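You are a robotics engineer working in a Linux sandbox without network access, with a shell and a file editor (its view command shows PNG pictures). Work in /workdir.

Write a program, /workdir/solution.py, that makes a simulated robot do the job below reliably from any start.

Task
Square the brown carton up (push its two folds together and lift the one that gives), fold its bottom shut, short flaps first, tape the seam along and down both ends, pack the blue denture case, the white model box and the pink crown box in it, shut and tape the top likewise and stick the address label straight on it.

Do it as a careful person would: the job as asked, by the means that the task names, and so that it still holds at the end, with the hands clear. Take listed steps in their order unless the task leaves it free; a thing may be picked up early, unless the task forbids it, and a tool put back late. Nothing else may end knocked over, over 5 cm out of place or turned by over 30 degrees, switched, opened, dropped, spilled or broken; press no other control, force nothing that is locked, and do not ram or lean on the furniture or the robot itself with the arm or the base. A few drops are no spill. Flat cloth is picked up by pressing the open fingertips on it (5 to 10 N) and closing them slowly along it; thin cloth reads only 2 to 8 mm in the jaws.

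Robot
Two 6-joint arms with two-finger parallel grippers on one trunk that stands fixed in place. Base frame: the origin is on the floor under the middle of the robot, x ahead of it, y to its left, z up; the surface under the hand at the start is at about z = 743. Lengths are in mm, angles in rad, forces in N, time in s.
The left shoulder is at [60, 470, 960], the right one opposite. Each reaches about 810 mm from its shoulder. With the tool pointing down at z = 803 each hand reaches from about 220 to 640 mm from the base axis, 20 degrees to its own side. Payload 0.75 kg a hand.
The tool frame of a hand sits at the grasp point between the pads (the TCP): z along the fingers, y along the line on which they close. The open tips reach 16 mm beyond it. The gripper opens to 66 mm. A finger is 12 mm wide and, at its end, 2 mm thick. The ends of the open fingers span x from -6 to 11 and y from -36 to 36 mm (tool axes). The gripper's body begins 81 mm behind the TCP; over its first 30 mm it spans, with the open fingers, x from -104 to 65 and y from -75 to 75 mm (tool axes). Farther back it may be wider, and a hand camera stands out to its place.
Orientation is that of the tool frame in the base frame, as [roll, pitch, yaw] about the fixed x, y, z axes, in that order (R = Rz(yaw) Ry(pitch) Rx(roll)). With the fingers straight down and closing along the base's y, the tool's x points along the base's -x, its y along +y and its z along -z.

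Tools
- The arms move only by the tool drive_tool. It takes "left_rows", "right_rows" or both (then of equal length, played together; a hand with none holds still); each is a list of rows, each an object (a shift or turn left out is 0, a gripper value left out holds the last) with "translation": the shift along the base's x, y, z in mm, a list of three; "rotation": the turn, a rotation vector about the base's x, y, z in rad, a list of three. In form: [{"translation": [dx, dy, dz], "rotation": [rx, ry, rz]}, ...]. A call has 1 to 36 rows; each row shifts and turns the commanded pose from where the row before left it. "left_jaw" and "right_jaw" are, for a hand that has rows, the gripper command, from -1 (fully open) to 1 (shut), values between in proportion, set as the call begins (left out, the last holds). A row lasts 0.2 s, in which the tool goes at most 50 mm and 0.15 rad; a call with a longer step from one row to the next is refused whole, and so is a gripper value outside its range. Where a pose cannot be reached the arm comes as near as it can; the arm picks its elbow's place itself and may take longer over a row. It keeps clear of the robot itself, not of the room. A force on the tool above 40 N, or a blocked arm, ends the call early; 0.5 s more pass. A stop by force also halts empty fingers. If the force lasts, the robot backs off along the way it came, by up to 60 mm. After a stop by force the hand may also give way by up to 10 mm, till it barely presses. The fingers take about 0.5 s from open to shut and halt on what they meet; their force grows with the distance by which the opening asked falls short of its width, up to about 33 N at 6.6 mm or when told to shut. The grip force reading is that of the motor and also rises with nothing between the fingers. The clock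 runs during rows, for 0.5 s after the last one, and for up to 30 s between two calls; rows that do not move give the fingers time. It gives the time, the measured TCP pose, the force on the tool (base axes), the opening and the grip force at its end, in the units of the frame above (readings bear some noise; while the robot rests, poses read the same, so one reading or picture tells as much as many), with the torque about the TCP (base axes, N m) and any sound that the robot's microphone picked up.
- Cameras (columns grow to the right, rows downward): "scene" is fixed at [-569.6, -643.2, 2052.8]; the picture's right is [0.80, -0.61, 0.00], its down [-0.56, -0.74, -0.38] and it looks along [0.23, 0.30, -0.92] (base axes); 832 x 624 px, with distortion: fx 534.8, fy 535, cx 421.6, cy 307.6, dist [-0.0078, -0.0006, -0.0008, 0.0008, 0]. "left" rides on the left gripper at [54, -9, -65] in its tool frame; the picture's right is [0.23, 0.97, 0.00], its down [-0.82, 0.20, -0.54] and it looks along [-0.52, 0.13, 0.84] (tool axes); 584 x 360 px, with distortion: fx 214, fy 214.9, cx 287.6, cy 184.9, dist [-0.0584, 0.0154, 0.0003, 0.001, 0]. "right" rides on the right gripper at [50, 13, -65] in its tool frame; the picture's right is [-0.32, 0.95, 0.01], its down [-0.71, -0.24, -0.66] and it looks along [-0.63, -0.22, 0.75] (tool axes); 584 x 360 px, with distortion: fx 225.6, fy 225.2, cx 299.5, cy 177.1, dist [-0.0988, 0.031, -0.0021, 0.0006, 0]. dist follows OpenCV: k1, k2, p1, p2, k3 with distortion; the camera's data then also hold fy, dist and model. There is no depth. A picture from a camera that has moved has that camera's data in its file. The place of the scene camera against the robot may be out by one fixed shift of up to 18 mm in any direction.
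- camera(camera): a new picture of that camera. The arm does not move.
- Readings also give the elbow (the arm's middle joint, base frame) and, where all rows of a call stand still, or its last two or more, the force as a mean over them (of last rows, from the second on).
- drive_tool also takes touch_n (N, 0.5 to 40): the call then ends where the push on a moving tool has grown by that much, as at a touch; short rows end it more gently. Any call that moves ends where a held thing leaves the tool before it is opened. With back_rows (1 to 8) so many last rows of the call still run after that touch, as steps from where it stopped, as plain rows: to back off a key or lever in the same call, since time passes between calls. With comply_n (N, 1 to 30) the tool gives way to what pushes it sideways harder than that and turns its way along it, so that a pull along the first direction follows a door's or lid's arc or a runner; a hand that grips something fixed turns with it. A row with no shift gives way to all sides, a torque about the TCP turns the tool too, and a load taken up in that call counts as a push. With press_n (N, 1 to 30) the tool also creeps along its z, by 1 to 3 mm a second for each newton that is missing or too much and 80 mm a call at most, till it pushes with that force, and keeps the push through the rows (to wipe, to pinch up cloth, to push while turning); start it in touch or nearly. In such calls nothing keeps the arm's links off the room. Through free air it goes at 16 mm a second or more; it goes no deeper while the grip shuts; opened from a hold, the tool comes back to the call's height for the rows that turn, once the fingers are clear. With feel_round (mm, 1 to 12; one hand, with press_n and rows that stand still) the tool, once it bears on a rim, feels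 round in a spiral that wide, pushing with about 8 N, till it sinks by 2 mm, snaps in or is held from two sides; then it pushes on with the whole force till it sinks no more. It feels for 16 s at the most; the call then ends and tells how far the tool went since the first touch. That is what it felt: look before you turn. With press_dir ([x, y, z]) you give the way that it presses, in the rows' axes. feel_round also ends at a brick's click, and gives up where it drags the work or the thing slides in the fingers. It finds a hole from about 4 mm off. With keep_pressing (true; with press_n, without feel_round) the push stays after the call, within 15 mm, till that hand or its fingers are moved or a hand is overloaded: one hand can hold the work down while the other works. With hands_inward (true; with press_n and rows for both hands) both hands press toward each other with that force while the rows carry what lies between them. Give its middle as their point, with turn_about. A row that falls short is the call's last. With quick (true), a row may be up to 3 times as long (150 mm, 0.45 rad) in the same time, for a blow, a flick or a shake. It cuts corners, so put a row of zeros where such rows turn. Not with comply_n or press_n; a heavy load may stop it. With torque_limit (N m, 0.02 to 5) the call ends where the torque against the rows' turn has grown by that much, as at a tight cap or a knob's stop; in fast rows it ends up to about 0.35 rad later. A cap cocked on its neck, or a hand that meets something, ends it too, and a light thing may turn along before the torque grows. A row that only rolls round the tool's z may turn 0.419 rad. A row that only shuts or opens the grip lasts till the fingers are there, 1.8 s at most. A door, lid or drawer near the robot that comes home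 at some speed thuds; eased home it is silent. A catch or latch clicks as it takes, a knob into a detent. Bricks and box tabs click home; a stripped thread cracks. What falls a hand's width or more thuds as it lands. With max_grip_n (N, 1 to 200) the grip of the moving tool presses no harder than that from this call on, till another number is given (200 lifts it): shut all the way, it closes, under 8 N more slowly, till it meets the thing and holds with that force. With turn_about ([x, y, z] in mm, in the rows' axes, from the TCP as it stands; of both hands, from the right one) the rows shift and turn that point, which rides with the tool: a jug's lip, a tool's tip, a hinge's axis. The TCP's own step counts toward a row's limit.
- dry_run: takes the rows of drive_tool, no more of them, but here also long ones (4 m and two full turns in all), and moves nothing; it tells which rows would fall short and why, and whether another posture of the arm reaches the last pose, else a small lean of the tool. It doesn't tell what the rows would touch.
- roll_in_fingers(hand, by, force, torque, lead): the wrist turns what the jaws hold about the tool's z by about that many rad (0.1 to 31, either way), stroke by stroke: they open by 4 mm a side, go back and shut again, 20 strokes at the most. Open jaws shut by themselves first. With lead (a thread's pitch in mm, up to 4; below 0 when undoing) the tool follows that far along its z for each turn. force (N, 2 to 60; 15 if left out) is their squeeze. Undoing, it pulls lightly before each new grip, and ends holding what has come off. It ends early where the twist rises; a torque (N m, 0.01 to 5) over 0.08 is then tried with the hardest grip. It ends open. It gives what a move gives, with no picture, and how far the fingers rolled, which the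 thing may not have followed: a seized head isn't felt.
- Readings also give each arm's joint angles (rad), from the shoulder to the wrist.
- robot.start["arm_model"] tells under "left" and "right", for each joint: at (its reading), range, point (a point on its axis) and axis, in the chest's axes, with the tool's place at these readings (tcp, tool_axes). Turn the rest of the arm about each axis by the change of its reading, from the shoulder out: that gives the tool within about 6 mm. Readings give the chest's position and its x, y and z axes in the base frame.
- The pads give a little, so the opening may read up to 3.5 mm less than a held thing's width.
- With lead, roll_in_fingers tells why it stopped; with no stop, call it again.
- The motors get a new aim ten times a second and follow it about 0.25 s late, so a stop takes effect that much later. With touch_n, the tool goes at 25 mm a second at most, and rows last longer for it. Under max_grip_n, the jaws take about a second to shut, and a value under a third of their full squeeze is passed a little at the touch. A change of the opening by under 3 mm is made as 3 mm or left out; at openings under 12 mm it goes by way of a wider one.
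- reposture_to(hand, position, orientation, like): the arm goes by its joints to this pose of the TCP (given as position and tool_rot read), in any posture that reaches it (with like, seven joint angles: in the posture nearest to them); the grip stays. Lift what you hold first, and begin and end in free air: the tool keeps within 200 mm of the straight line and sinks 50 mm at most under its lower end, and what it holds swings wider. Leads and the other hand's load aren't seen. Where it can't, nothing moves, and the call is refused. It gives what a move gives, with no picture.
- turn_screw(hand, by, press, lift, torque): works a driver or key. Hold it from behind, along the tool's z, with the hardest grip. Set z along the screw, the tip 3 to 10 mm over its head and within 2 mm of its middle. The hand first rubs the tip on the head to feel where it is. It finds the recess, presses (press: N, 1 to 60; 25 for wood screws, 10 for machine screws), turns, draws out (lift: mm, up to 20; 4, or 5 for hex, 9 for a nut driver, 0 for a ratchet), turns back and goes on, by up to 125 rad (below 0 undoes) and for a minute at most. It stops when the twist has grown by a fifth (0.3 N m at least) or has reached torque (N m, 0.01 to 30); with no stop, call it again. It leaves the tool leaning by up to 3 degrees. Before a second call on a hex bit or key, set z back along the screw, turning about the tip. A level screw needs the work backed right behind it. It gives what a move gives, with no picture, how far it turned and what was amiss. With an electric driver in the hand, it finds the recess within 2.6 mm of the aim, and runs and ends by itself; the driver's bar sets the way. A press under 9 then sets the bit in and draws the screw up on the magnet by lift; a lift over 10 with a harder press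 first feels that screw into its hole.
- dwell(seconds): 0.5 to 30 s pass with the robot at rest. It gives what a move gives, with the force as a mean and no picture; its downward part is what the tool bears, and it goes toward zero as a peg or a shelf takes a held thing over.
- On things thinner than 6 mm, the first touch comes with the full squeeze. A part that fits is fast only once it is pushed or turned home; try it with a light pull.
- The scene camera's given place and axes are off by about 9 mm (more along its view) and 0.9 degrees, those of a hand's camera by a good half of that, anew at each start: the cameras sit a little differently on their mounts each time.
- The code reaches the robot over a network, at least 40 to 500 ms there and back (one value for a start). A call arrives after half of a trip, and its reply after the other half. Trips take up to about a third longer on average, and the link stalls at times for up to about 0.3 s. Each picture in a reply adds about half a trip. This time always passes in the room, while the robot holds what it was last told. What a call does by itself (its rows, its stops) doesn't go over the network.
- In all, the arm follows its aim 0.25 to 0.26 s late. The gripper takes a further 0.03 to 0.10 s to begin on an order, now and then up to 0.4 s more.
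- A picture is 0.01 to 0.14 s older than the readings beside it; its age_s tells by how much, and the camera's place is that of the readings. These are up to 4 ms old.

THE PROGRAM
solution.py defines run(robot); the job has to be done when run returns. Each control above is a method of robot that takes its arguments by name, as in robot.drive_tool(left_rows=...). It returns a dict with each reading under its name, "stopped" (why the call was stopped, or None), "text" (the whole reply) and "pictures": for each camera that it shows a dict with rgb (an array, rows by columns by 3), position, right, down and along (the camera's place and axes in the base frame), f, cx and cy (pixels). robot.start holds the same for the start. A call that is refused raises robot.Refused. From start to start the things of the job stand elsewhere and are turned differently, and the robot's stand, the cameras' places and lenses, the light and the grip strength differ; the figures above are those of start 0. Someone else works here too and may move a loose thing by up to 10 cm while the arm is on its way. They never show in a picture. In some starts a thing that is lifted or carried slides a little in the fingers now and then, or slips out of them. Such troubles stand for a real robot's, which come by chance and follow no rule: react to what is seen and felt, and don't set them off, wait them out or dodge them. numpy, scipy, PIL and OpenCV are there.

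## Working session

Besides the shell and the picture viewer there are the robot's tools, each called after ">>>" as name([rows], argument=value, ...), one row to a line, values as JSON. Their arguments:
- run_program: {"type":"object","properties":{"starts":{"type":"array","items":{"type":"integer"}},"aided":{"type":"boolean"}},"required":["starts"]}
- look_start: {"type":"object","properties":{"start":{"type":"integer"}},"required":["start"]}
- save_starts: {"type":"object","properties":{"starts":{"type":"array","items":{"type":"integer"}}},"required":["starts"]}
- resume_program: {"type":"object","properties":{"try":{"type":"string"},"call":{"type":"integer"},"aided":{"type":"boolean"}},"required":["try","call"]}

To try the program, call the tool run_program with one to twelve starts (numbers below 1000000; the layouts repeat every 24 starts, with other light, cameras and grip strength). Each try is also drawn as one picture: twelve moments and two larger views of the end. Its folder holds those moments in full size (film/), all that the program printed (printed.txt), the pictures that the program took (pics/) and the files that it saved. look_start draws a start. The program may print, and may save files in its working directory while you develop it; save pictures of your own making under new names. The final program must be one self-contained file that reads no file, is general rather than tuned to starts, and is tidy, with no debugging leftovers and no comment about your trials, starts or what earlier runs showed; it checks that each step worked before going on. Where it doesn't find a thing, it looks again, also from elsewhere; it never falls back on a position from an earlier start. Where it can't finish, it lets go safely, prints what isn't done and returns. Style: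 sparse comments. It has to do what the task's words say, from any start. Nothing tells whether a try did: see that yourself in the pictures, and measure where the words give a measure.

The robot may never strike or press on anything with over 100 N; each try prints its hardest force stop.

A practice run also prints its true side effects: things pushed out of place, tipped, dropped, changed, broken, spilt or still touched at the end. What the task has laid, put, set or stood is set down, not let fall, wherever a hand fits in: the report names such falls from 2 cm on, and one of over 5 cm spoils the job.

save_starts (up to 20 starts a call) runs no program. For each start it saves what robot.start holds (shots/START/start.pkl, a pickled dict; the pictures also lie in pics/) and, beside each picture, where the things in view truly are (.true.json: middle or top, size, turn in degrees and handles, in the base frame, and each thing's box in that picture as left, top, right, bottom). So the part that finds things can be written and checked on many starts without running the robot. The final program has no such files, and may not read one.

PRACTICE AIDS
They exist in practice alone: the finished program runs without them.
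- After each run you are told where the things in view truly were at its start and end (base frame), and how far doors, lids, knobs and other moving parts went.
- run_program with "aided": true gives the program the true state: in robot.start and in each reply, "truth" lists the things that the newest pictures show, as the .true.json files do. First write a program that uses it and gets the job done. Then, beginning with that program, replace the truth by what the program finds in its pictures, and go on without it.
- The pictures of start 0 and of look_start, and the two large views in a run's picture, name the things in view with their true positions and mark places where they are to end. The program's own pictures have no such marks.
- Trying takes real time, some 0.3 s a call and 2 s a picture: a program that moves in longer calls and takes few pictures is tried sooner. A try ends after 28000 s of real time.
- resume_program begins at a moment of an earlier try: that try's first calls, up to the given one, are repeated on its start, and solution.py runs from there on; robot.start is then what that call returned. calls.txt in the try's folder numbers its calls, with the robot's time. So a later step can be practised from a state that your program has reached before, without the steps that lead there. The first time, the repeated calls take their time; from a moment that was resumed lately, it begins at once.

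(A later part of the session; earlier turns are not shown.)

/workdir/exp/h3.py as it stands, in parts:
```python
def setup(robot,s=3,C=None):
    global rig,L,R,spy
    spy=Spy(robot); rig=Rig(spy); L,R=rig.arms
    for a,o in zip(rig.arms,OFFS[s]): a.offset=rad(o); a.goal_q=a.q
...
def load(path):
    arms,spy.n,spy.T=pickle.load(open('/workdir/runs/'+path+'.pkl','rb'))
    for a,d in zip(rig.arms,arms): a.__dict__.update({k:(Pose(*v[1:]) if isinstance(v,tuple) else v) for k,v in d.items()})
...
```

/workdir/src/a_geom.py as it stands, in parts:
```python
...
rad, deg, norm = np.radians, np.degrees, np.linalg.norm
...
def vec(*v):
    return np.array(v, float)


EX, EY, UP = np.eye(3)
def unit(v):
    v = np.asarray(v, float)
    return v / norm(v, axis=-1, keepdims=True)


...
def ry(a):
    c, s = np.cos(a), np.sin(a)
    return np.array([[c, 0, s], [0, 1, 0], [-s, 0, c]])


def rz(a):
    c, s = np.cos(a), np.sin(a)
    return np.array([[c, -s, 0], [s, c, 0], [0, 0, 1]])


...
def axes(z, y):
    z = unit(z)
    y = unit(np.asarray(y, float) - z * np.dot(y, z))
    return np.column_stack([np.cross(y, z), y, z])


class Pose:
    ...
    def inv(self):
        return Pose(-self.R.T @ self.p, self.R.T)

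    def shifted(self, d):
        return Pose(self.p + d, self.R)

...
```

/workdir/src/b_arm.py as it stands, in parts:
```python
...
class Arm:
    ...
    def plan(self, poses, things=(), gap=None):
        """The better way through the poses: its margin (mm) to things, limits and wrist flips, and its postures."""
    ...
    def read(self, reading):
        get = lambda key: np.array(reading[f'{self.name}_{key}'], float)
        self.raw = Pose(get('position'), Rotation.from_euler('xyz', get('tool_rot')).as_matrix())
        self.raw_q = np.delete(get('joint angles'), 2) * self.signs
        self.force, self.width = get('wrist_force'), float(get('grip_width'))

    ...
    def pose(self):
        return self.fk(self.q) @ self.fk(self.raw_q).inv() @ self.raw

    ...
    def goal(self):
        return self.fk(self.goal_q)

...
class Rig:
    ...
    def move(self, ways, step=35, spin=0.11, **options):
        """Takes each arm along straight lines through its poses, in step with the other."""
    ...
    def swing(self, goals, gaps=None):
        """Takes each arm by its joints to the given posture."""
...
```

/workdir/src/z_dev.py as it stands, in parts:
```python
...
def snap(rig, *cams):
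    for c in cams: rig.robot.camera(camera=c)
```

```bash
cd /workdir; cat exp/h3.py; cat exp/e17.py; cat mk.sh dry.py
```

```text
def setup(robot,s=3,C=None):
    global rig,L,R,spy
    spy=Spy(robot); rig=Rig(spy); L,R=rig.arms
    for a,o in zip(rig.arms,OFFS[s]): a.offset=rad(o); a.goal_q=a.q
RL=lambda t:axes([sind(t),0,-cosd(t)],[-1,0,0]); RR=lambda t:axes([-sind(t),0,-cosd(t)],[-1,0,0])
eL=vec(2.5,-2,16); eR=vec(2.5,2,16)
C=Pose((384,-32,741),rz(rad(-72)))
PL=lambda x,z,t=12: C@tip_at((x,0,z+1.1),RL(t),eL)
PR=lambda x,z,t=12: C@tip_at((x,0,z+2.4),RR(t),eR)
ang=lambda: spy.T['brown carton left wall']['now']
def st(tag=''): print(spy.n,tag,(C.inv()@L.tip).round(),(C.inv()@R.tip).round(),(C.R.T@R.force).round(),' '.join(w for w in spy.state().split() if not w.endswith('=0') and w[:2] not in('kw','rw')))
def save(name):
    pickle.dump(([{k:(('P',v.p,v.R) if isinstance(v,Pose) else v) for k,v in a.__dict__.items()} for a in rig.arms],spy.n,spy.T),open(name+'.pkl','wb')); print('saved',name,'at call',spy.n)
def load(path):
    arms,spy.n,spy.T=pickle.load(open('/workdir/runs/'+path+'.pkl','rb'))
    for a,d in zip(rig.arms,arms): a.__dict__.update({k:(Pose(*v[1:]) if isinstance(v,tuple) else v) for k,v in d.items()})
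AL=lambda t:axes([sind(t),0,-cosd(t)],[0,1,0]); AR=lambda t:axes([-sind(t),0,-cosd(t)],[0,-1,0])
LEAD=vec(-2,0,16)
QL=lambda x,z,t=20,y=0: C@tip_at((x,y,z+1.1),AL(t),LEAD)
QR=lambda x,z,t=20,y=0: C@tip_at((x,y,z+2.2),AR(t),LEAD)
def refit():
    global C
    t=spy.T['brown carton']; C=Pose((*t['centre'][:2],741),rz(rad(t['yaw'])))
Z0={}
def free(): return {L:0*UP,R:0*UP}
def pop():
    rig.swing({L:L.ik(QL(-110,120))[0],R:R.ik(QR(250,120))[0]},gaps={L:30,R:30})
    snap(rig,'left')
    for zr in (7.6,8.6,6.6,9.6):
        refit()
        rig.move({L:QL(-108,15),R:QR(248,20)},pushes=free(),hold=2)
        rig.move({L:QL(-106,2.5),R:QR(246,zr)},step=5);rig.settle(L,R,within=.6,tries=3)
        rig.move({L:QL(-99,2.5),R:QR(239,zr)},step=2)
        rig.play({},pushes={L:C.R[:,0]*17-UP*2,R:-C.R[:,0]*15},hold=3)
        rig.move({R:QR(239,zr+20)},step=5); st('lift')
        if ang()>4: return
        rig.move({R:QR(239,zr+1)},step=5)
        rig.play({},pushes=free(),hold=3)
    raise Failed('pop')
TZ=741
def boxpose():
    T=spy.T; g=lambda n:vec(*T['brown carton '+n]['centre'])
    l,r,b=g('left wall'),g('right wall'),g('back wall'); c=(l+r)/2; x=unit(r-l)
    z=-vec(*T['brown carton left wall']['axis']); z=unit(np.cross(x,c-b))
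    return Pose(c,np.column_stack([x,np.cross(z,x),z]))
def clamp(B,side,c,s,al,out=0,xs=1):
    s=B.R@s; n=B.R[:,0]*side
    z=-(n*cosd(al)+s*sind(al)); x=(-s*cosd(al)+n*sind(al))*xs
    return tip_at(B@(vec(side*(104+out+5*abs(sind(al))),0,0)+c),axes(z,np.cross(z,x)),vec(3,0,16))
def roll(B0,Phi,to,c,s,al0,low,xs=(1,1),F=7):
    H=lambda B,al,out=0:{L:clamp(B,-1,c,s,al,out,xs[0]),R:clamp(B,1,c,s,al,out,xs[1])}
    up0=(B0.R@s)[2]
    way=[]
    for t,lift in [(0,15)]+[(t,20) for t in np.linspace(0,1,int(abs(Phi)/15)+1)[1:]]+[(1,0)]:
        Rb=B0.R@rx(rad(Phi*t)); p=B0.p+t*(vec(*to,0)-B0.p)
        p[2]=TZ+1.5+lift-min((Rb@vec(0,y,z))[2] for y in(-74,74) for z in(low,115.5))
        way.append(H(Pose(p,Rb),al0*np.clip((Rb@s)[2]/up0,-1,1)))
    rig.swing({a:a.plan([p.shifted(UP*110),p]+[w[a] for w in way])[1][0] for a,p in H(B0,al0,25).items()},gaps={L:60,R:60})
    rig.move(H(B0,al0,15)); rig.move(H(B0,al0),step=5)
    rig.play({},pushes={L:B0.R[:,0]*F,R:-B0.R[:,0]*F},hold=3); st('clamp');qerr()
    for ws in (way[:2],way[2:5],way[5:-1]):
        rig.move({a:[w[a] for w in ws] for a in (L,R)},step=15); st('r')
    rig.move(way[-1],step=6); st('down')
    B1=Pose(p,Rb); al=al0*np.clip((Rb@s)[2]/up0,-1,1)
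    rig.play({},pushes=free(),hold=2)
    rig.move({a:[p,p.shifted(UP*150)] for a,p in H(B1,al,25).items()}); st('free')
    return B1
def lookat(arm,p,target):
    z=unit(vec(*target)-p); side=unit(np.cross(UP,z))
    Rl=axes(z,side)@ry(rad(20)); rig.swing({arm:arm.plan([Pose(p,Rl)])[1][0]},gaps={arm:66}); snap(rig,arm.name)
def stand():
    B=boxpose(); x=B.R[:,0]*(1 if B.R[1,0]<0 else -1)
    return Pose(B.p+UP*45.5,rz(np.arctan2(x[1],x[0])))

def qerr(): print('qerr',*[deg(a.q-a.goal_q).round() for a in rig.arms])
def stand():
    T=spy.T; g=lambda n:vec(*T['brown carton '+n]['centre'])
    l,r=g('left wall'),g('right wall'); x=r-l
    return Pose((l+r)/2+UP*45.5,rz(np.arctan2(x[1],x[0])))
def fl(S,side,psi,r=45,t=25,off=0,half=100,y=0):
    p=vec(side*(half-r*sind(psi)+(9+off)*cosd(psi)),y*side,r*cosd(psi)+(9+off)*sind(psi)+1.5)
    return S@tip_at(p,(AL if side<0 else AR)(t),vec(3,0,12))
def both(f): return {L:f(-1),R:f(1)}
def sf(tag): print(spy.n,tag,(C.R.T@L.force).round()[::2],(C.R.T@R.force).round()[::2],(R.pose.p-R.goal.p).round(),' '.join(w for w in spy.state().split() if not w.endswith('=0') and w[:2] not in('kw','rw')))
def fl(S,side,psi,r=48,off=0,half=100,skew=0,tmin=30):
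    t=np.clip(108-psi*1.0,tmin,82)
    corner=vec(3+5*np.clip((t+psi-90)/4,-1,1),0,16)
    p=vec(side*(-r*sind(psi)+(4+off)*cosd(psi)),0,r*cosd(psi)+(4+off)*sind(psi)+1.5)
    return S@Pose((side*half,0,0),rz(rad(skew)))@tip_at(p,(AL if side<0 else AR)(t),corner)
def lf(S,side,psi,r=50,off=0,t=42):
    corner=vec(3+5*np.clip((t+psi-90)/4,-1,1),0,16)
    p=vec(side*(70-r*sind(psi)+(4+off)*cosd(psi)),0,r*cosd(psi)+(4+off)*sind(psi)+1.5)
    return S@Pose(R=rz(rad(-90)))@tip_at(p,(AL if side<0 else AR)(t),corner)
def pinch(S,e,s,psi,t=50,x=60,r=42,back=0):
    f=vec(0,-s*sind(psi),cosd(psi)); z=-(e*EX*sind(t)+f*cosd(t)); xx=e*EX*cosd(t)-f*sind(t)
    return (S@tip_at(vec(e*x,s*72,0)+r*f,axes(z,np.cross(z,xx)))).ahead(-back)
def strad(S,e,s,phi,y,z,t=50,x=55,back=0):
    f=vec(0,-s*sind(phi),cosd(phi)); zz=-(e*EX*sind(t)+f*cosd(t)); xx=e*EX*cosd(t)-f*sind(t)
    return (S@tip_at(vec(e*x,s*y,z),axes(zz,np.cross(zz,xx)))).ahead(-back)
def run(robot):
    setup(robot); load('026_start3/a')
    S=stand(); k=1
    A=lambda e,phi,back=0:strad(S,e,k*e,phi,59+9*cosd(phi),9*sind(phi),back=back)
    B=lambda e,phi,r,back=0:strad(S,e,k*e,phi,72-r*sind(phi),r*cosd(phi),back=back)
    rig.swing({a:a.plan([A(e,0,110),A(e,0),A(e,20),A(e,45),B(e,60,40),B(e,85,40)])[1][0] for a,e in((L,-1),(R,1))},gaps={L:18,R:18})
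    rig.move(both(lambda e:A(e,0,70))); rig.settle(L,R)
    rig.move(both(lambda e:A(e,0,25)),step=12); sf('in')
    rig.move(both(lambda e:A(e,0)),step=8,pushes={L:-UP*3,R:-UP*3}); sf('down'); snap(rig,'right')
    for phi in (15,30,45):
        rig.move(both(lambda e:A(e,phi)),spin=.06); sf(phi)
    rig.move(both(lambda e:B(e,55,38)),step=6,gaps={L:9,R:9},pushes=free()); sf(55)
    for phi in (65,25,85,40):
        rig.move(both(lambda e:B(e,phi,38)),step=6,spin=.07); sf(phi)
        if phi<50: rig.jaws({L:30,R:30}); sf('open')
        if phi<30: rig.jaws({L:9,R:9})
    rig.move(both(lambda e:B(e,40,38,90)))
    lookat(L,vec(370,110,1060),(420,-70,880)); sf(''); save('b')
#!/bin/sh
cd /workdir; cat src/a_geom.py src/b_arm.py src/z_dev.py exp/h3.py exp/$1.py > solution.py; python3 -m py_compile solution.py
"""kinematic dry run of solution.py (experiments)"""
import pickle,runpy,sys,os,numpy as np
os.chdir('/tmp')
g={}; exec(compile(open('/workdir/solution.py').read(),'solution.py','exec'),g)
class Fake:
    Refused=Exception
    start=pickle.load(open('/workdir/shots/3/start.pkl','rb'))
    def camera(s,**k): return {}
    def dwell(s,**k): return {}
def play(self,tracks,pushes=None,gaps=None,hold=0,**o):
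    for a,t in tracks.items():
        r=[a.room(q) for q in t]; i=int(np.argmin(r)); j=abs(np.diff([a.goal_q]+t,axis=0)).max()
        if r[i]<.12 or j>.3 or '-v' in sys.argv: print('   ',a.name,'room %.2f jump %.2f'%(r[i],j),np.degrees(t[i]).round(),'end',np.degrees(t[-1]).round())
        a.goal_q=t[-1]; a.raw_q=t[-1]-a.offset; a.raw=a.fk(a.raw_q)
    return True
g['Rig'].play=play
g['Rig'].swing=lambda s,goals,gaps=None:play(s,{a:list(np.linspace(a.goal_q,q,40)) for a,q in goals.items()})
if '-s' not in sys.argv: g['st']=lambda *a:None
g['run'](Fake())
```

View /workdir/start0/pics/000_scene.png

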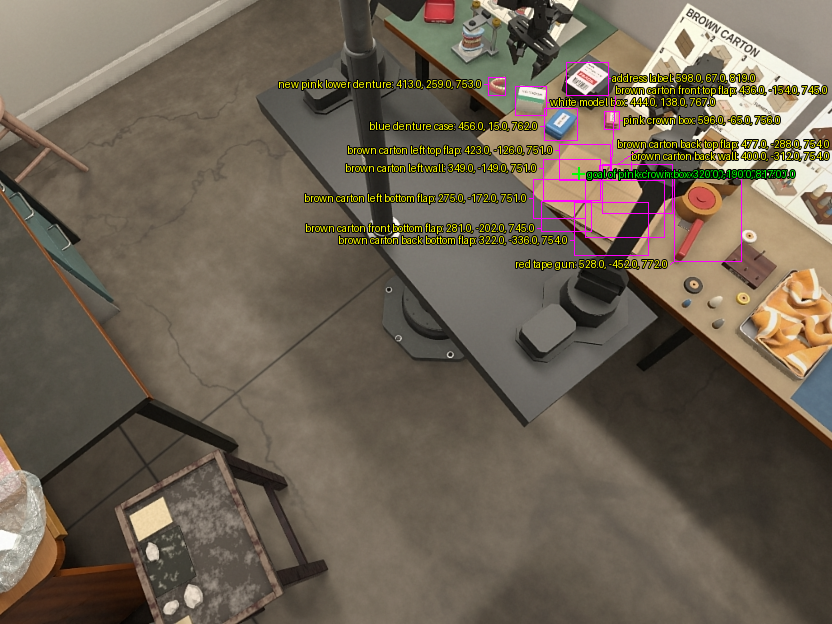

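```bash
cd /workdir; python3 -c "
import json,glob
for f in sorted(glob.glob('shots/3/pics/*.true.json')):
    d=json.load(open(f))
    print(f)
    if 'scene' in f:
        for t in (d if isinstance(d,list) else d.get('things',d)):
            print({k:v for k,v in t.items()})
"; ls runs/029_start3 runs/029_start3/pics runs/029_start3/film; cat mont.py
```

```text
shots/3/pics/000_left.true.json
shots/3/pics/000_right.true.json
shots/3/pics/000_scene.true.json
{'name': 'brown carton', 'centre': [384.0, -32.0, 743.0], 'size': [200.0, 91.0, 4.0], 'yaw': -72.0, 'tilt': 0, 'foot_top_z': [741.0, 745.0]}
{'name': 'blue denture case', 'centre': [373.0, 136.0, 761.0], 'size': [84.0, 58.0, 39.0], 'yaw': 132.0, 'tilt': 0, 'foot_top_z': [741.0, 780.0], 'box': [554, 244, 589, 274]}
{'name': 'brown carton inside', 'top': [347.0, -44.0, 815.0], 'size': [188.0, 128.0], 'yaw': -72.0}
{'name': 'white model box', 'centre': [559.0, 181.0, 765.0], 'size': [80.0, 56.0, 47.0], 'yaw': -59.0, 'tilt': 0, 'foot_top_z': [741.0, 788.0], 'box': [618, 235, 657, 269]}
{'name': 'pink crown box', 'centre': [458.0, 172.0, 754.0], 'size': [46.0, 38.0, 26.0], 'yaw': 147.0, 'tilt': 0, 'foot_top_z': [741.0, 767.0], 'box': [589, 246, 611, 264]}
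{'name': 'address label', 'centre': [696.0, 163.0, 816.0], 'size': [76.0, 114.0, 0.0], 'yaw': -87.0, 'tilt': 0, 'foot_top_z': [816.0, 817.0], 'box': [669, 234, 721, 251]}
{'name': 'brown carton back bottom flap', 'centre': [351.0, -190.0, 752.0], 'handles': [[336.0, -229.0, 752.0]], 'moves': 'turns', 'axis': [0.32, -0.95, 0.0], 'pivot': [385.0, -179.0, 752.0], 'now': 0.0, 'shut_open': [90.0, 0.0], 'box': [547, 315, 611, 380]}
{'name': 'brown carton front bottom flap', 'centre': [307.0, -57.0, 743.0], 'handles': [[271.0, -35.0, 743.0]], 'moves': 'turns', 'axis': [-0.32, 0.95, 0.0], 'pivot': [341.0, -46.0, 743.0], 'now': 0.0, 'shut_open': [90.0, 0.0], 'box': [525, 287, 571, 339]}
{'name': 'brown carton left bottom flap', 'centre': [301.0, -28.0, 749.0], 'handles': [[282.0, -57.0, 750.0]], 'moves': 'turns', 'axis': [0.32, -0.95, 0.03], 'pivot': [335.0, -16.0, 749.0], 'now': 0.0, 'shut_open': [90.0, 0.0], 'box': [527, 282, 573, 320]}
{'name': 'brown carton back wall', 'centre': [428.0, -164.0, 752.0], 'moves': 'turns', 'axis': [-0.95, -0.32, 0.0], 'pivot': [460.0, -259.0, 750.0], 'now': 178.0, 'shut_open': [90.0, 0.0], 'box': [573, 309, 649, 375]}
{'name': 'brown carton left wall', 'centre': [375.0, -3.0, 749.0], 'moves': 'turns', 'axis': [-0.95, -0.32, 0.0], 'pivot': [397.0, -70.0, 750.0], 'now': 2.0, 'shut_open': [90.0, 0.0], 'box': [551, 277, 605, 314]}
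{'name': 'brown carton right bottom flap', 'centre': [365.0, -217.0, 745.0], 'handles': [[332.0, -205.0, 745.0]], 'moves': 'turns', 'axis': [-0.32, 0.95, -0.03], 'pivot': [398.0, -206.0, 745.0], 'now': -0.0, 'shut_open': [90.0, 0.0], 'box': [558, 342, 611, 381]}
{'name': 'brown carton left top flap', 'centre': [448.0, 21.0, 749.0], 'handles': [[474.0, 30.0, 749.0]], 'moves': 'turns', 'axis': [-0.32, 0.95, -0.03], 'pivot': [414.0, 10.0, 749.0], 'now': 0.0, 'shut_open': [90.0, 0.0], 'box': [581, 274, 630, 309]}
{'name': 'brown carton right wall', 'centre': [438.0, -193.0, 745.0], 'moves': 'turns', 'axis': [-0.95, -0.32, 0.0], 'pivot': [416.0, -127.0, 745.0], 'now': 2.0, 'shut_open': [90.0, 0.0], 'box': [612, 369, 648, 376]}
{'name': 'brown carton back top flap', 'centre': [506.0, -139.0, 752.0], 'handles': [[532.0, -130.0, 752.0]], 'moves': 'turns', 'axis': [-0.32, 0.95, 0.0], 'pivot': [472.0, -150.0, 752.0], 'now': 0.0, 'shut_open': [90.0, 0.0], 'box': [608, 305, 677, 367]}
{'name': 'brown carton front top flap', 'centre': [461.0, -6.0, 743.0], 'handles': [[487.0, 3.0, 743.0]], 'moves': 'turns', 'axis': [0.32, -0.95, 0.0], 'pivot': [428.0, -17.0, 743.0], 'now': 0.0, 'shut_open': [90.0, 0.0]}
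runs/029_start3:
b.pkl
calls.txt
film
film.png
pics
printed.txt
solution.py

runs/029_start3/film:
00_155s.png
01_155s.png
02_163s.png
03_163s.png
04_173s.png
05_173s.png
06_183s.png
07_183s.png
08_193s.png
09_193s.png
10_200s.png
11_200s.png

runs/029_start3/pics:
104_left.json
104_left.png
116_right.json
116_right.png
134_left.json
134_left.png
#!/usr/bin/env python3
"""mont.py out cols scale files... (file[:x0,y0,x1,y1]); hand pictures are turned upright"""
import sys, os
from PIL import Image, ImageDraw
out, cols, sc = sys.argv[1], int(sys.argv[2]), float(sys.argv[3])
ims = []
for f in sys.argv[4:]:
    crop = None
    if ':' in f:
        f, c = f.split(':'); crop = tuple(map(int, c.split(',')))
    im = Image.open(f).convert('RGB')
    if crop: im = im.crop(crop)
    if '_left' in f or '_right' in f: im = im.rotate(180)
    im = im.resize((int(im.width * sc), int(im.height * sc)), Image.LANCZOS)
    ImageDraw.Draw(im).text((3, 3), os.path.basename(f)[:-4], fill='yellow')
    ims.append(im)
w = max(i.width for i in ims); h = max(i.height for i in ims)
M = Image.new('RGB', (w * min(cols, len(ims)), h * ((len(ims) + cols - 1) // cols)))
for k, im in enumerate(ims): M.paste(im, ((k % cols) * w, (k // cols) * h))
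M.save(out)
```

```bash
cd /workdir; tail -5 runs/029_start3/calls.txt; cat runs/029_start3/printed.txt; ./mont.py v/a.png 2 1.2 runs/029_start3/pics/134_left.png runs/029_start3/pics/116_right.png runs/029_start3/film/11_200s.png runs/029_start3/film/05_173s.png
```

```text
99 194.5 s drive_tool
100 195.8 s drive_tool
101 197.9 s reposture_to
102 200.0 s drive_tool
103 200.2 s camera
86 in [-7.  3.] [-0.  4.] [ 2. -3.  4.] C=[347, -88, 858] y-65 t90 fb=-1 kb=-1 kt=1 lb=54 lw=87 rb=62
87 down [-6.  6.] [0. 4.] [-1. -0.  1.] C=[353, -98, 858] y-64 t90 kb=-1 kt=1 lb=88 lw=91 rb=94
89 15 [-6.  5.] [-1. -1.] [ 1. -1. -3.] C=[350, -99, 858] y-66 t90 fb=3 kb=3 lb=93 lw=92 rb=99
90 30 [-8.  5.] [-0. -0.] [ 2. -4. -3.] C=[347, -98, 858] y-70 t90 fb=10 kb=11 lb=91 lw=92 rb=97
91 45 [-9.  6.] [2. 3.] [ 4. -5.  3.] C=[350, -95, 858] y-72 t90 fb=25 kb=26 lb=88 lw=92 rb=91
   #92 stopped in row 3 (left hand): the held thing left the tool; the commanded pose is now the measured one
92 55 [-3.  0.] [0. 4.] [-0.  0. -0.] C=[346, -88, 859] y-79 t90 fb=31 kb=30 lb=88 lw=92 rb=88
   #93 stopped in row 1 (left hand): the held thing left the tool; the commanded pose is now the measured one
93 65 [-1.  1.] [1. 2.] [0. 1. 1.] C=[346, -85, 859] y-80 t90 fb=31 kb=32 lb=88 lw=92 rb=88
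   #94 stopped in row 5 (right hand): the held thing left the tool; the commanded pose is now the measured one
94 25 [ 1. -0.] [-1.  0.] [-0. -0. -0.] C=[350, -84, 879] y-78 t89 fb=19 kb=18 lb=83 lw=90 rb=83
95 open [-1. -5.] [ 0. -4.] [1. 1. 3.] C=[346, -71, 858] y-83 t90 fb=13 kb=13 lb=77 lw=89 rb=77
97 85 [-10.  18.] [ 2. 21.] [19. -7. 47.] C=[355, -66, 858] y-89 t90 fb=13 kb=12 lb=75 lw=89 rb=76
98 40 [5. 4.] [ 4. 11.] [12. -3. 35.] C=[359, -69, 858] y-83 t90 fb=12 kb=12 lb=76 lw=89 rb=76
99 open [-0.  0.] [0. 3.] [ 7.  1. 19.] C=[352, -72, 858] y-80 t90 fb=12 kb=12 lb=76 lw=89 rb=76
103  [-1. -1.] [ 0. -2.] [ 2.  1. 11.] C=[346, -74, 858] y-82 t90 fb=12 kb=12 lb=76 lw=89 rb=76
saved b at call 103
```

View /workdir/v/a.png

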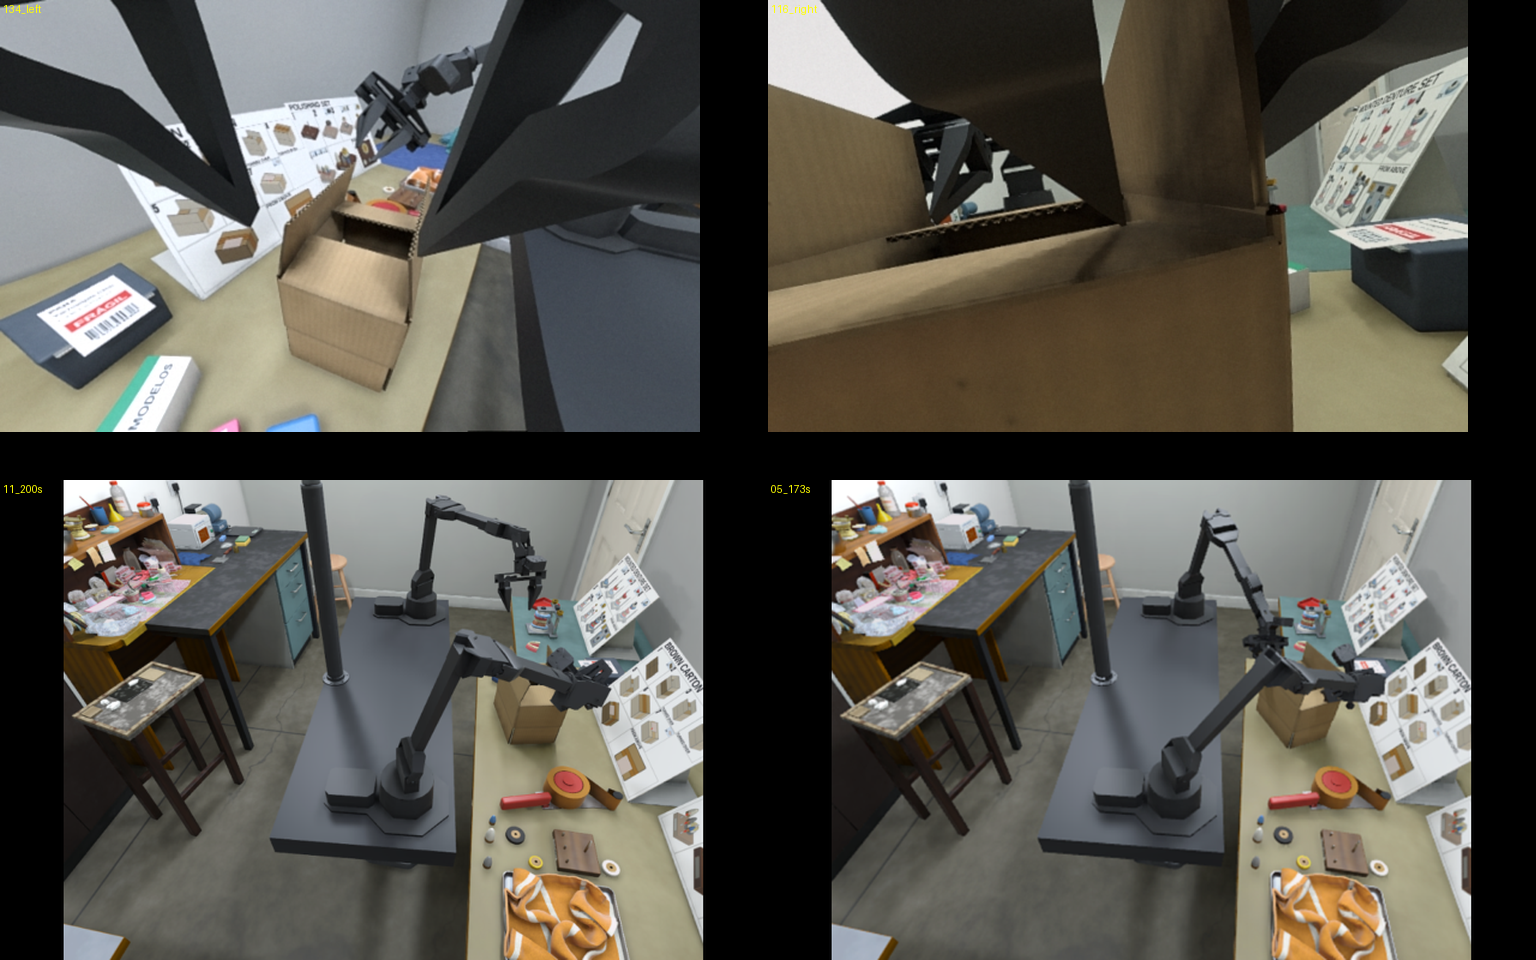

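```bash
cd /workdir; python3 -c "
import json,glob
for s in (0,3,9,5):
  for f in sorted(glob.glob('shots/%d/pics/*.true.json'%s)):
    d=json.load(open(f))
    for t in d:
        if 'gun' in t['name'] or 'tape' in t['name'] or 'feed' in t['name']: print(s,f[-16:],t)
"
cat > exp/e18.py <<'E'
def run(robot):
    setup(robot)
    G=Pose((449,-366,770),rz(rad(13)))
    for p,t in [((0,0,170),(20,0,0)),((60,150,70),(90,0,0)),((110,-10,110),(125,0,0)),((20,-140,90),(70,0,0)),((-130,-90,70),(-60,0,0)),((-110,110,60),(-50,0,0))]:
        p=G@vec(*p); t=G@vec(*t); z=unit(t-p)
        best=max(((R.plan([Pose(p,axes(z,np.cross(UP,z))@rz(rad(k))@ry(rad(20)))]),k) for k in (0,-45,45,90,-90,180)),key=lambda f:min(f[0][0],12)-abs(f[1])*.01)
        print(best[0][0],best[1])
        if best[0][0]<0: continue
        rig.swing({R:best[0][1][0]}); snap(rig,'right')
        pickle.dump((R.pose.p,R.pose.R,R.raw.p,R.raw.R),open('p%d.pkl'%spy.n,'wb'))
        rig.move({R:R.goal.shifted(UP*80)})
    print([t for n,t in spy.T.items() if 'tape' in n])
E
./mk.sh e18; python3 dry.py
```

```text
40 0
37.97862549175504 0
40 0
40 0
40 0
40 0
[]Traceback (most recent call last):
  File "<string>", line 7, in <module>
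    if 'gun' in t['name'] or 'tape' in t['name'] or 'feed' in t['name']: print(s,f[-16:],t)
                ~^^^^^^^^
TypeError: string indices must be integers, not 'str'
```

```bash
cd /workdir; python3 -c "
import json,glob
for s in (0,3,9,5):
  for f in sorted(glob.glob('shots/%d/pics/*.true.json'%s)):
    d=json.load(open(f))
    for t in d['things']:
        if 'gun' in t['name'] or 'tape' in t['name'] or 'feed' in t['name']: print(s,f[-16:],t)
print(d.keys(), {k:v for k,v in d.items() if k!='things'})
"
sed -i 's/rig.move({R:R.goal.shifted(UP\*80)})/rig.move({R:R.goal.shifted(UP*60)})/' exp/e18.py; ./mk.sh e18
```

```text
0 0_left.true.json {'name': 'red tape gun', 'centre': [528.0, -452.0, 772.0], 'size': [307.0, 125.0, 58.0], 'yaw': 18.0, 'tilt': 0, 'foot_top_z': [743.0, 801.0], 'handles': [[445.0, -498.0, 772.0]]}
0 _right.true.json {'name': 'red tape gun', 'centre': [528.0, -452.0, 772.0], 'size': [307.0, 125.0, 58.0], 'yaw': 18.0, 'tilt': 0, 'foot_top_z': [743.0, 801.0], 'handles': [[445.0, -498.0, 772.0]], 'box': [137, 90, 289, 232]}
0 _scene.true.json {'name': 'red tape gun', 'centre': [528.0, -452.0, 772.0], 'size': [307.0, 125.0, 58.0], 'yaw': 18.0, 'tilt': 0, 'foot_top_z': [743.0, 801.0], 'handles': [[445.0, -498.0, 772.0]], 'box': [674, 178, 741, 261]}
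5 0_left.true.json {'name': 'label feeder', 'centre': [713.0, 153.0, 783.0], 'size': [120.0, 118.0, 75.0], 'yaw': -74.0, 'tilt': 0, 'foot_top_z': [746.0, 821.0], 'box': [184, 180, 271, 254]}
5 _right.true.json {'name': 'label feeder', 'centre': [713.0, 153.0, 783.0], 'size': [120.0, 118.0, 75.0], 'yaw': -74.0, 'tilt': 0, 'foot_top_z': [746.0, 821.0]}
5 _scene.true.json {'name': 'label feeder', 'centre': [713.0, 153.0, 783.0], 'size': [120.0, 118.0, 75.0], 'yaw': -74.0, 'tilt': 0, 'foot_top_z': [746.0, 821.0], 'box': [50, 160, 116, 205]}
dict_keys(['time_s', 'things']) {'time_s': 0.0}
```

>>> run_program(starts=[3], aided=true)

```text
start 3: the program ran to its end; ended at 22 s after 18 calls; force stops 0; side effects: none; picture: runs/030_start3/film.png
truly, at the start (base frame, mm): brown carton middle [384.0, -32.0, 743.0], turned -72.0 degrees; blue denture case middle [373.0, 136.0, 761.0], turned 132.0 degrees; brown carton inside top [347.0, -44.0, 815.0], turned -72.0 degrees; white model box middle [559.0, 181.0, 765.0], turned -59.0 degrees; pink crown box middle [458.0, 172.0, 754.0], turned 147.0 degrees; address label middle [696.0, 163.0, 816.0], turned -87.0 degrees; brown carton back bottom flap middle [351.0, -190.0, 752.0], turned to 0.0 degrees (shut 90.0, open 0.0); brown carton front bottom flap middle [307.0, -57.0, 743.0], turned to 0.0 degrees (shut 90.0, open 0.0); brown carton left bottom flap middle [301.0, -28.0, 749.0], turned to 0.0 degrees (shut 90.0, open 0.0); brown carton back wall middle [428.0, -164.0, 752.0], turned to 178.0 degrees (shut 90.0, open 0.0); brown carton left wall middle [375.0, -3.0, 749.0], turned to 2.0 degrees (shut 90.0, open 0.0); brown carton right bottom flap middle [365.0, -217.0, 745.0],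 turned to -0.0 degrees (shut 90.0, open 0.0); brown carton left top flap middle [448.0, 21.0, 749.0], turned to 0.0 degrees (shut 90.0, open 0.0); brown carton right wall middle [438.0, -193.0, 745.0], turned to 2.0 degrees (shut 90.0, open 0.0); brown carton back top flap middle [506.0, -139.0, 752.0], turned to 0.0 degrees (shut 90.0, open 0.0); brown carton front top flap middle [461.0, -6.0, 743.0], turned to 0.0 degrees (shut 90.0, open 0.0)
truly, at the end (base frame, mm): brown carton middle [384.0, -32.0, 743.0], turned -72.0 degrees; blue denture case middle [373.0, 136.0, 761.0], turned 132.0 degrees; brown carton inside top [347.0, -44.0, 815.0], turned -72.0 degrees; white model box middle [559.0, 181.0, 765.0], turned -59.0 degrees; pink crown box middle [458.0, 172.0, 754.0], turned 147.0 degrees; address label middle [696.0, 163.0, 816.0], turned -87.0 degrees; brown carton right bottom flap middle [365.0, -217.0, 745.0], turned to -0.0 degrees (shut 90.0, open 0.0); brown carton back bottom flap middle [351.0, -190.0, 752.0], turned to 0.0 degrees (shut 90.0, open 0.0); brown carton right wall middle [438.0, -193.0, 745.0], turned to 2.0 degrees (shut 90.0, open 0.0); red tape gun middle [449.0, -366.0, 770.0], turned 13.0 degrees; brown carton back wall middle [428.0, -164.0, 752.0], turned to 178.0 degrees (shut 90.0, open 0.0); blue felt cone middle [282.0, -459.0, 757.0], turned 76.0 degrees; black brush wheel middle [336.0, -494.0, 747.0], turned 99.0 degrees; white felt cone middle [271.0, -507.0, 764.0], turned 79.0 degrees; brown carton right top flap middle [511.0, -169.0, 745.0], turned to -0.0 degrees (shut 90.0, open 0.0); brown carton front bottom flap middle [307.0, -57.0, 743.0], turned to 0.0 degrees (shut 90.0, open 0.0)
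truly, parts that move: brown carton back bottom flap turns from 90 (shut) to 0 (open) degrees: 0 at the start, 0 to 0 on the way, 0 at the end; brown carton front bottom flap turns from 90 (shut) to 0 (open) degrees: 0 at the start, 0 to 0 on the way, 0 at the end; brown carton left bottom flap turns from 90 (shut) to 0 (open) degrees: 0 at the start, 0 to 0 on the way, 0 at the end; brown carton back wall turns from 90 (shut) to 0 (open) degrees: 178 at the start, 178 to 178 on the way, 178 at the end; brown carton left wall turns from 90 (shut) to 0 (open) degrees: 2 at the start, 2 to 2 on the way, 2 at the end; brown carton right bottom flap turns from 90 (shut) to 0 (open) degrees: -0 at the start, -0 to -0 on the way, -0 at the end; brown carton left top flap turns from 90 (shut) to 0 (open) degrees: 0 at the start, 0 to 0 on the way, 0 at the end; brown carton right wall turns from 90 (shut) to 0 (open) degrees: 2 at the start, 2 to 2 on the way, 2 at the end
40 0
37.97862549175504 0
40 0
40 0
40 0
40 0
[{'name': 'red tape gun', 'centre': [449.0, -366.0, 770.0], 'size': [307.0, 125.0, 58.0], 'yaw': 13.0, 'tilt': 0, 'foot_top_z': [741.0, 799.0], 'handles': [[362.0, -404.0, 770.0]]}]
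```

```bash
cd /workdir; ls runs/030_start3/pics; ./mont.py v/a.png 2 1.5 $(ls runs/030_start3/pics/*_right.png | tail -6)
```

```text
000_left.json
000_left.png
000_right.json
000_right.png
000_scene.json
000_scene.png
002_right.json
002_right.png
006_right.json
006_right.png
009_right.json
009_right.png
013_right.json
013_right.png
017_right.json
017_right.png
020_right.json
020_right.png
```

View /workdir/v/a.png

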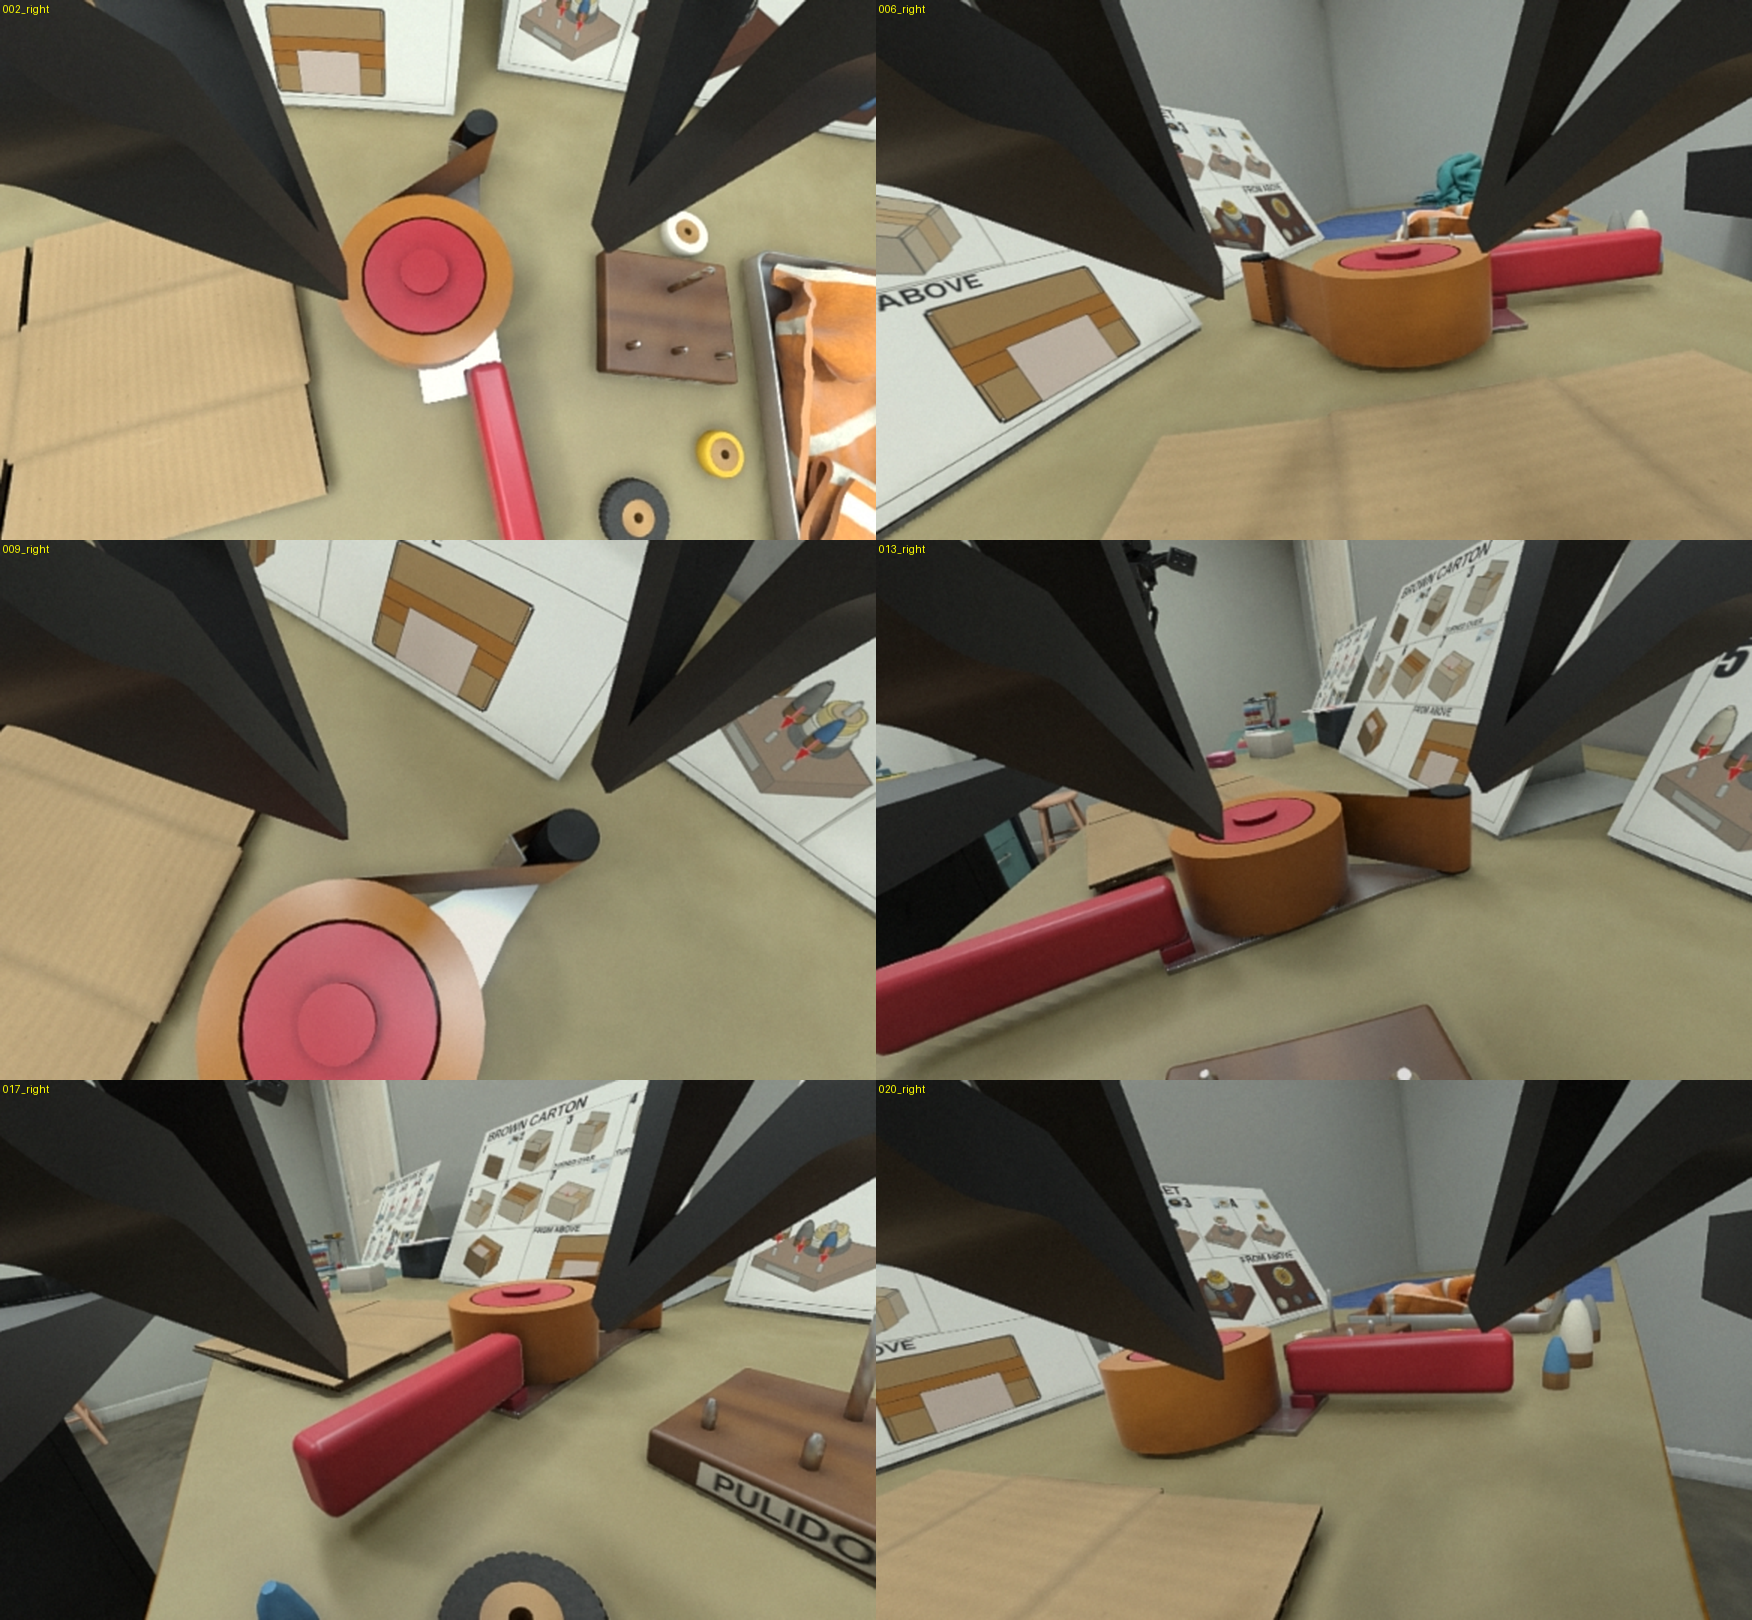

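```bash
cd /workdir; ls runs/030_start3/*.pkl; cat runs/030_start3/pics/009_right.json | head -c 900; cat > /tmp/g.py <<'E'
import json,pickle,glob,sys
exec(open('/workdir/src/a_geom.py').read())
from PIL import Image
D='/workdir/runs/030_start3/'
pk=sorted(glob.glob(D+'p*.pkl'),key=lambda f:int(f.split('/p')[-1][:-4])); ims=sorted(glob.glob(D+'pics/*_right.png'))[1:]
G=Pose((449,-366,770),rz(rad(13)))
def cam(i):
    p,R,rp,rR=pickle.load(open(pk[i],'rb')); j=json.load(open(ims[i][:-4]+'.json'))
    c=Pose(j['position'],np.column_stack([j['right'],j['down'],j['along']]))
    return Pose(p,R)@Pose(rp,rR).inv()@c,j
def rect(i,w,u0,u1,v0,v1,s):
    c,j=cam(i); U,V=np.meshgrid(np.arange(u0,u1,1/s),np.arange(v1,v0,-1/s))
    P=c.inv()@(G@np.stack([U,V,0*U+w],-1).reshape(-1,3))
    K=np.array([[j['f'],0,j['cx']],[0,j['fy'],j['cy']],[0,0,1]])
    uv=cv2.projectPoints(P,np.zeros(3),np.zeros(3),K,np.array(j['dist']))[0].reshape(*U.shape,2).astype('f4')
    im=cv2.remap(cv2.imread(ims[i]),uv,None,cv2.INTER_CUBIC); im=(255*(im/255.)**.7).astype('u1')
    for u in range(u0,u1,10):
        for v in range(v0,v1,10): cv2.circle(im,(int((u-u0)*s),int((v1-v)*s)),2 if u%50==0 and v%50==0 else 1,(255,255,0),-1)
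        if u%20==0: cv2.putText(im,str(u),(int((u-u0)*s)-8,12),0,.4,(255,0,0))
    for v in range(v0,v1,20): cv2.putText(im,str(v),(2,int((v1-v)*s)+4),0,.4,(255,0,0))
    return im
a=rect(0,24,-160,170,-80,80,4); b=rect(2,24,60,170,-80,10,6); c=rect(0,24,60,170,-80,10,6)
cv2.imwrite('/workdir/v/a.png',np.vstack([a,np.hstack([b,c])]))
E
python3 /tmp/g.py
```

```text
runs/030_start3/p11.pkl
runs/030_start3/p14.pkl
runs/030_start3/p17.pkl
runs/030_start3/p2.pkl
runs/030_start3/p5.pkl
runs/030_start3/p8.pkl
{"position": [521.7, -363.2, 947.8], "right": [-0.6156, 0.7881, -0.0027], "down": [0.7223, 0.5655, 0.3982], "along": [0.3154, 0.2431, -0.9173], "f": 246.6, "cx": 287.0, "cy": 177.6, "fy": 246.8, "dist": [-0.1255, 0.0328, -0.0008, 0.0001, 0], "model": "radial", "age_s": 0.07}
```

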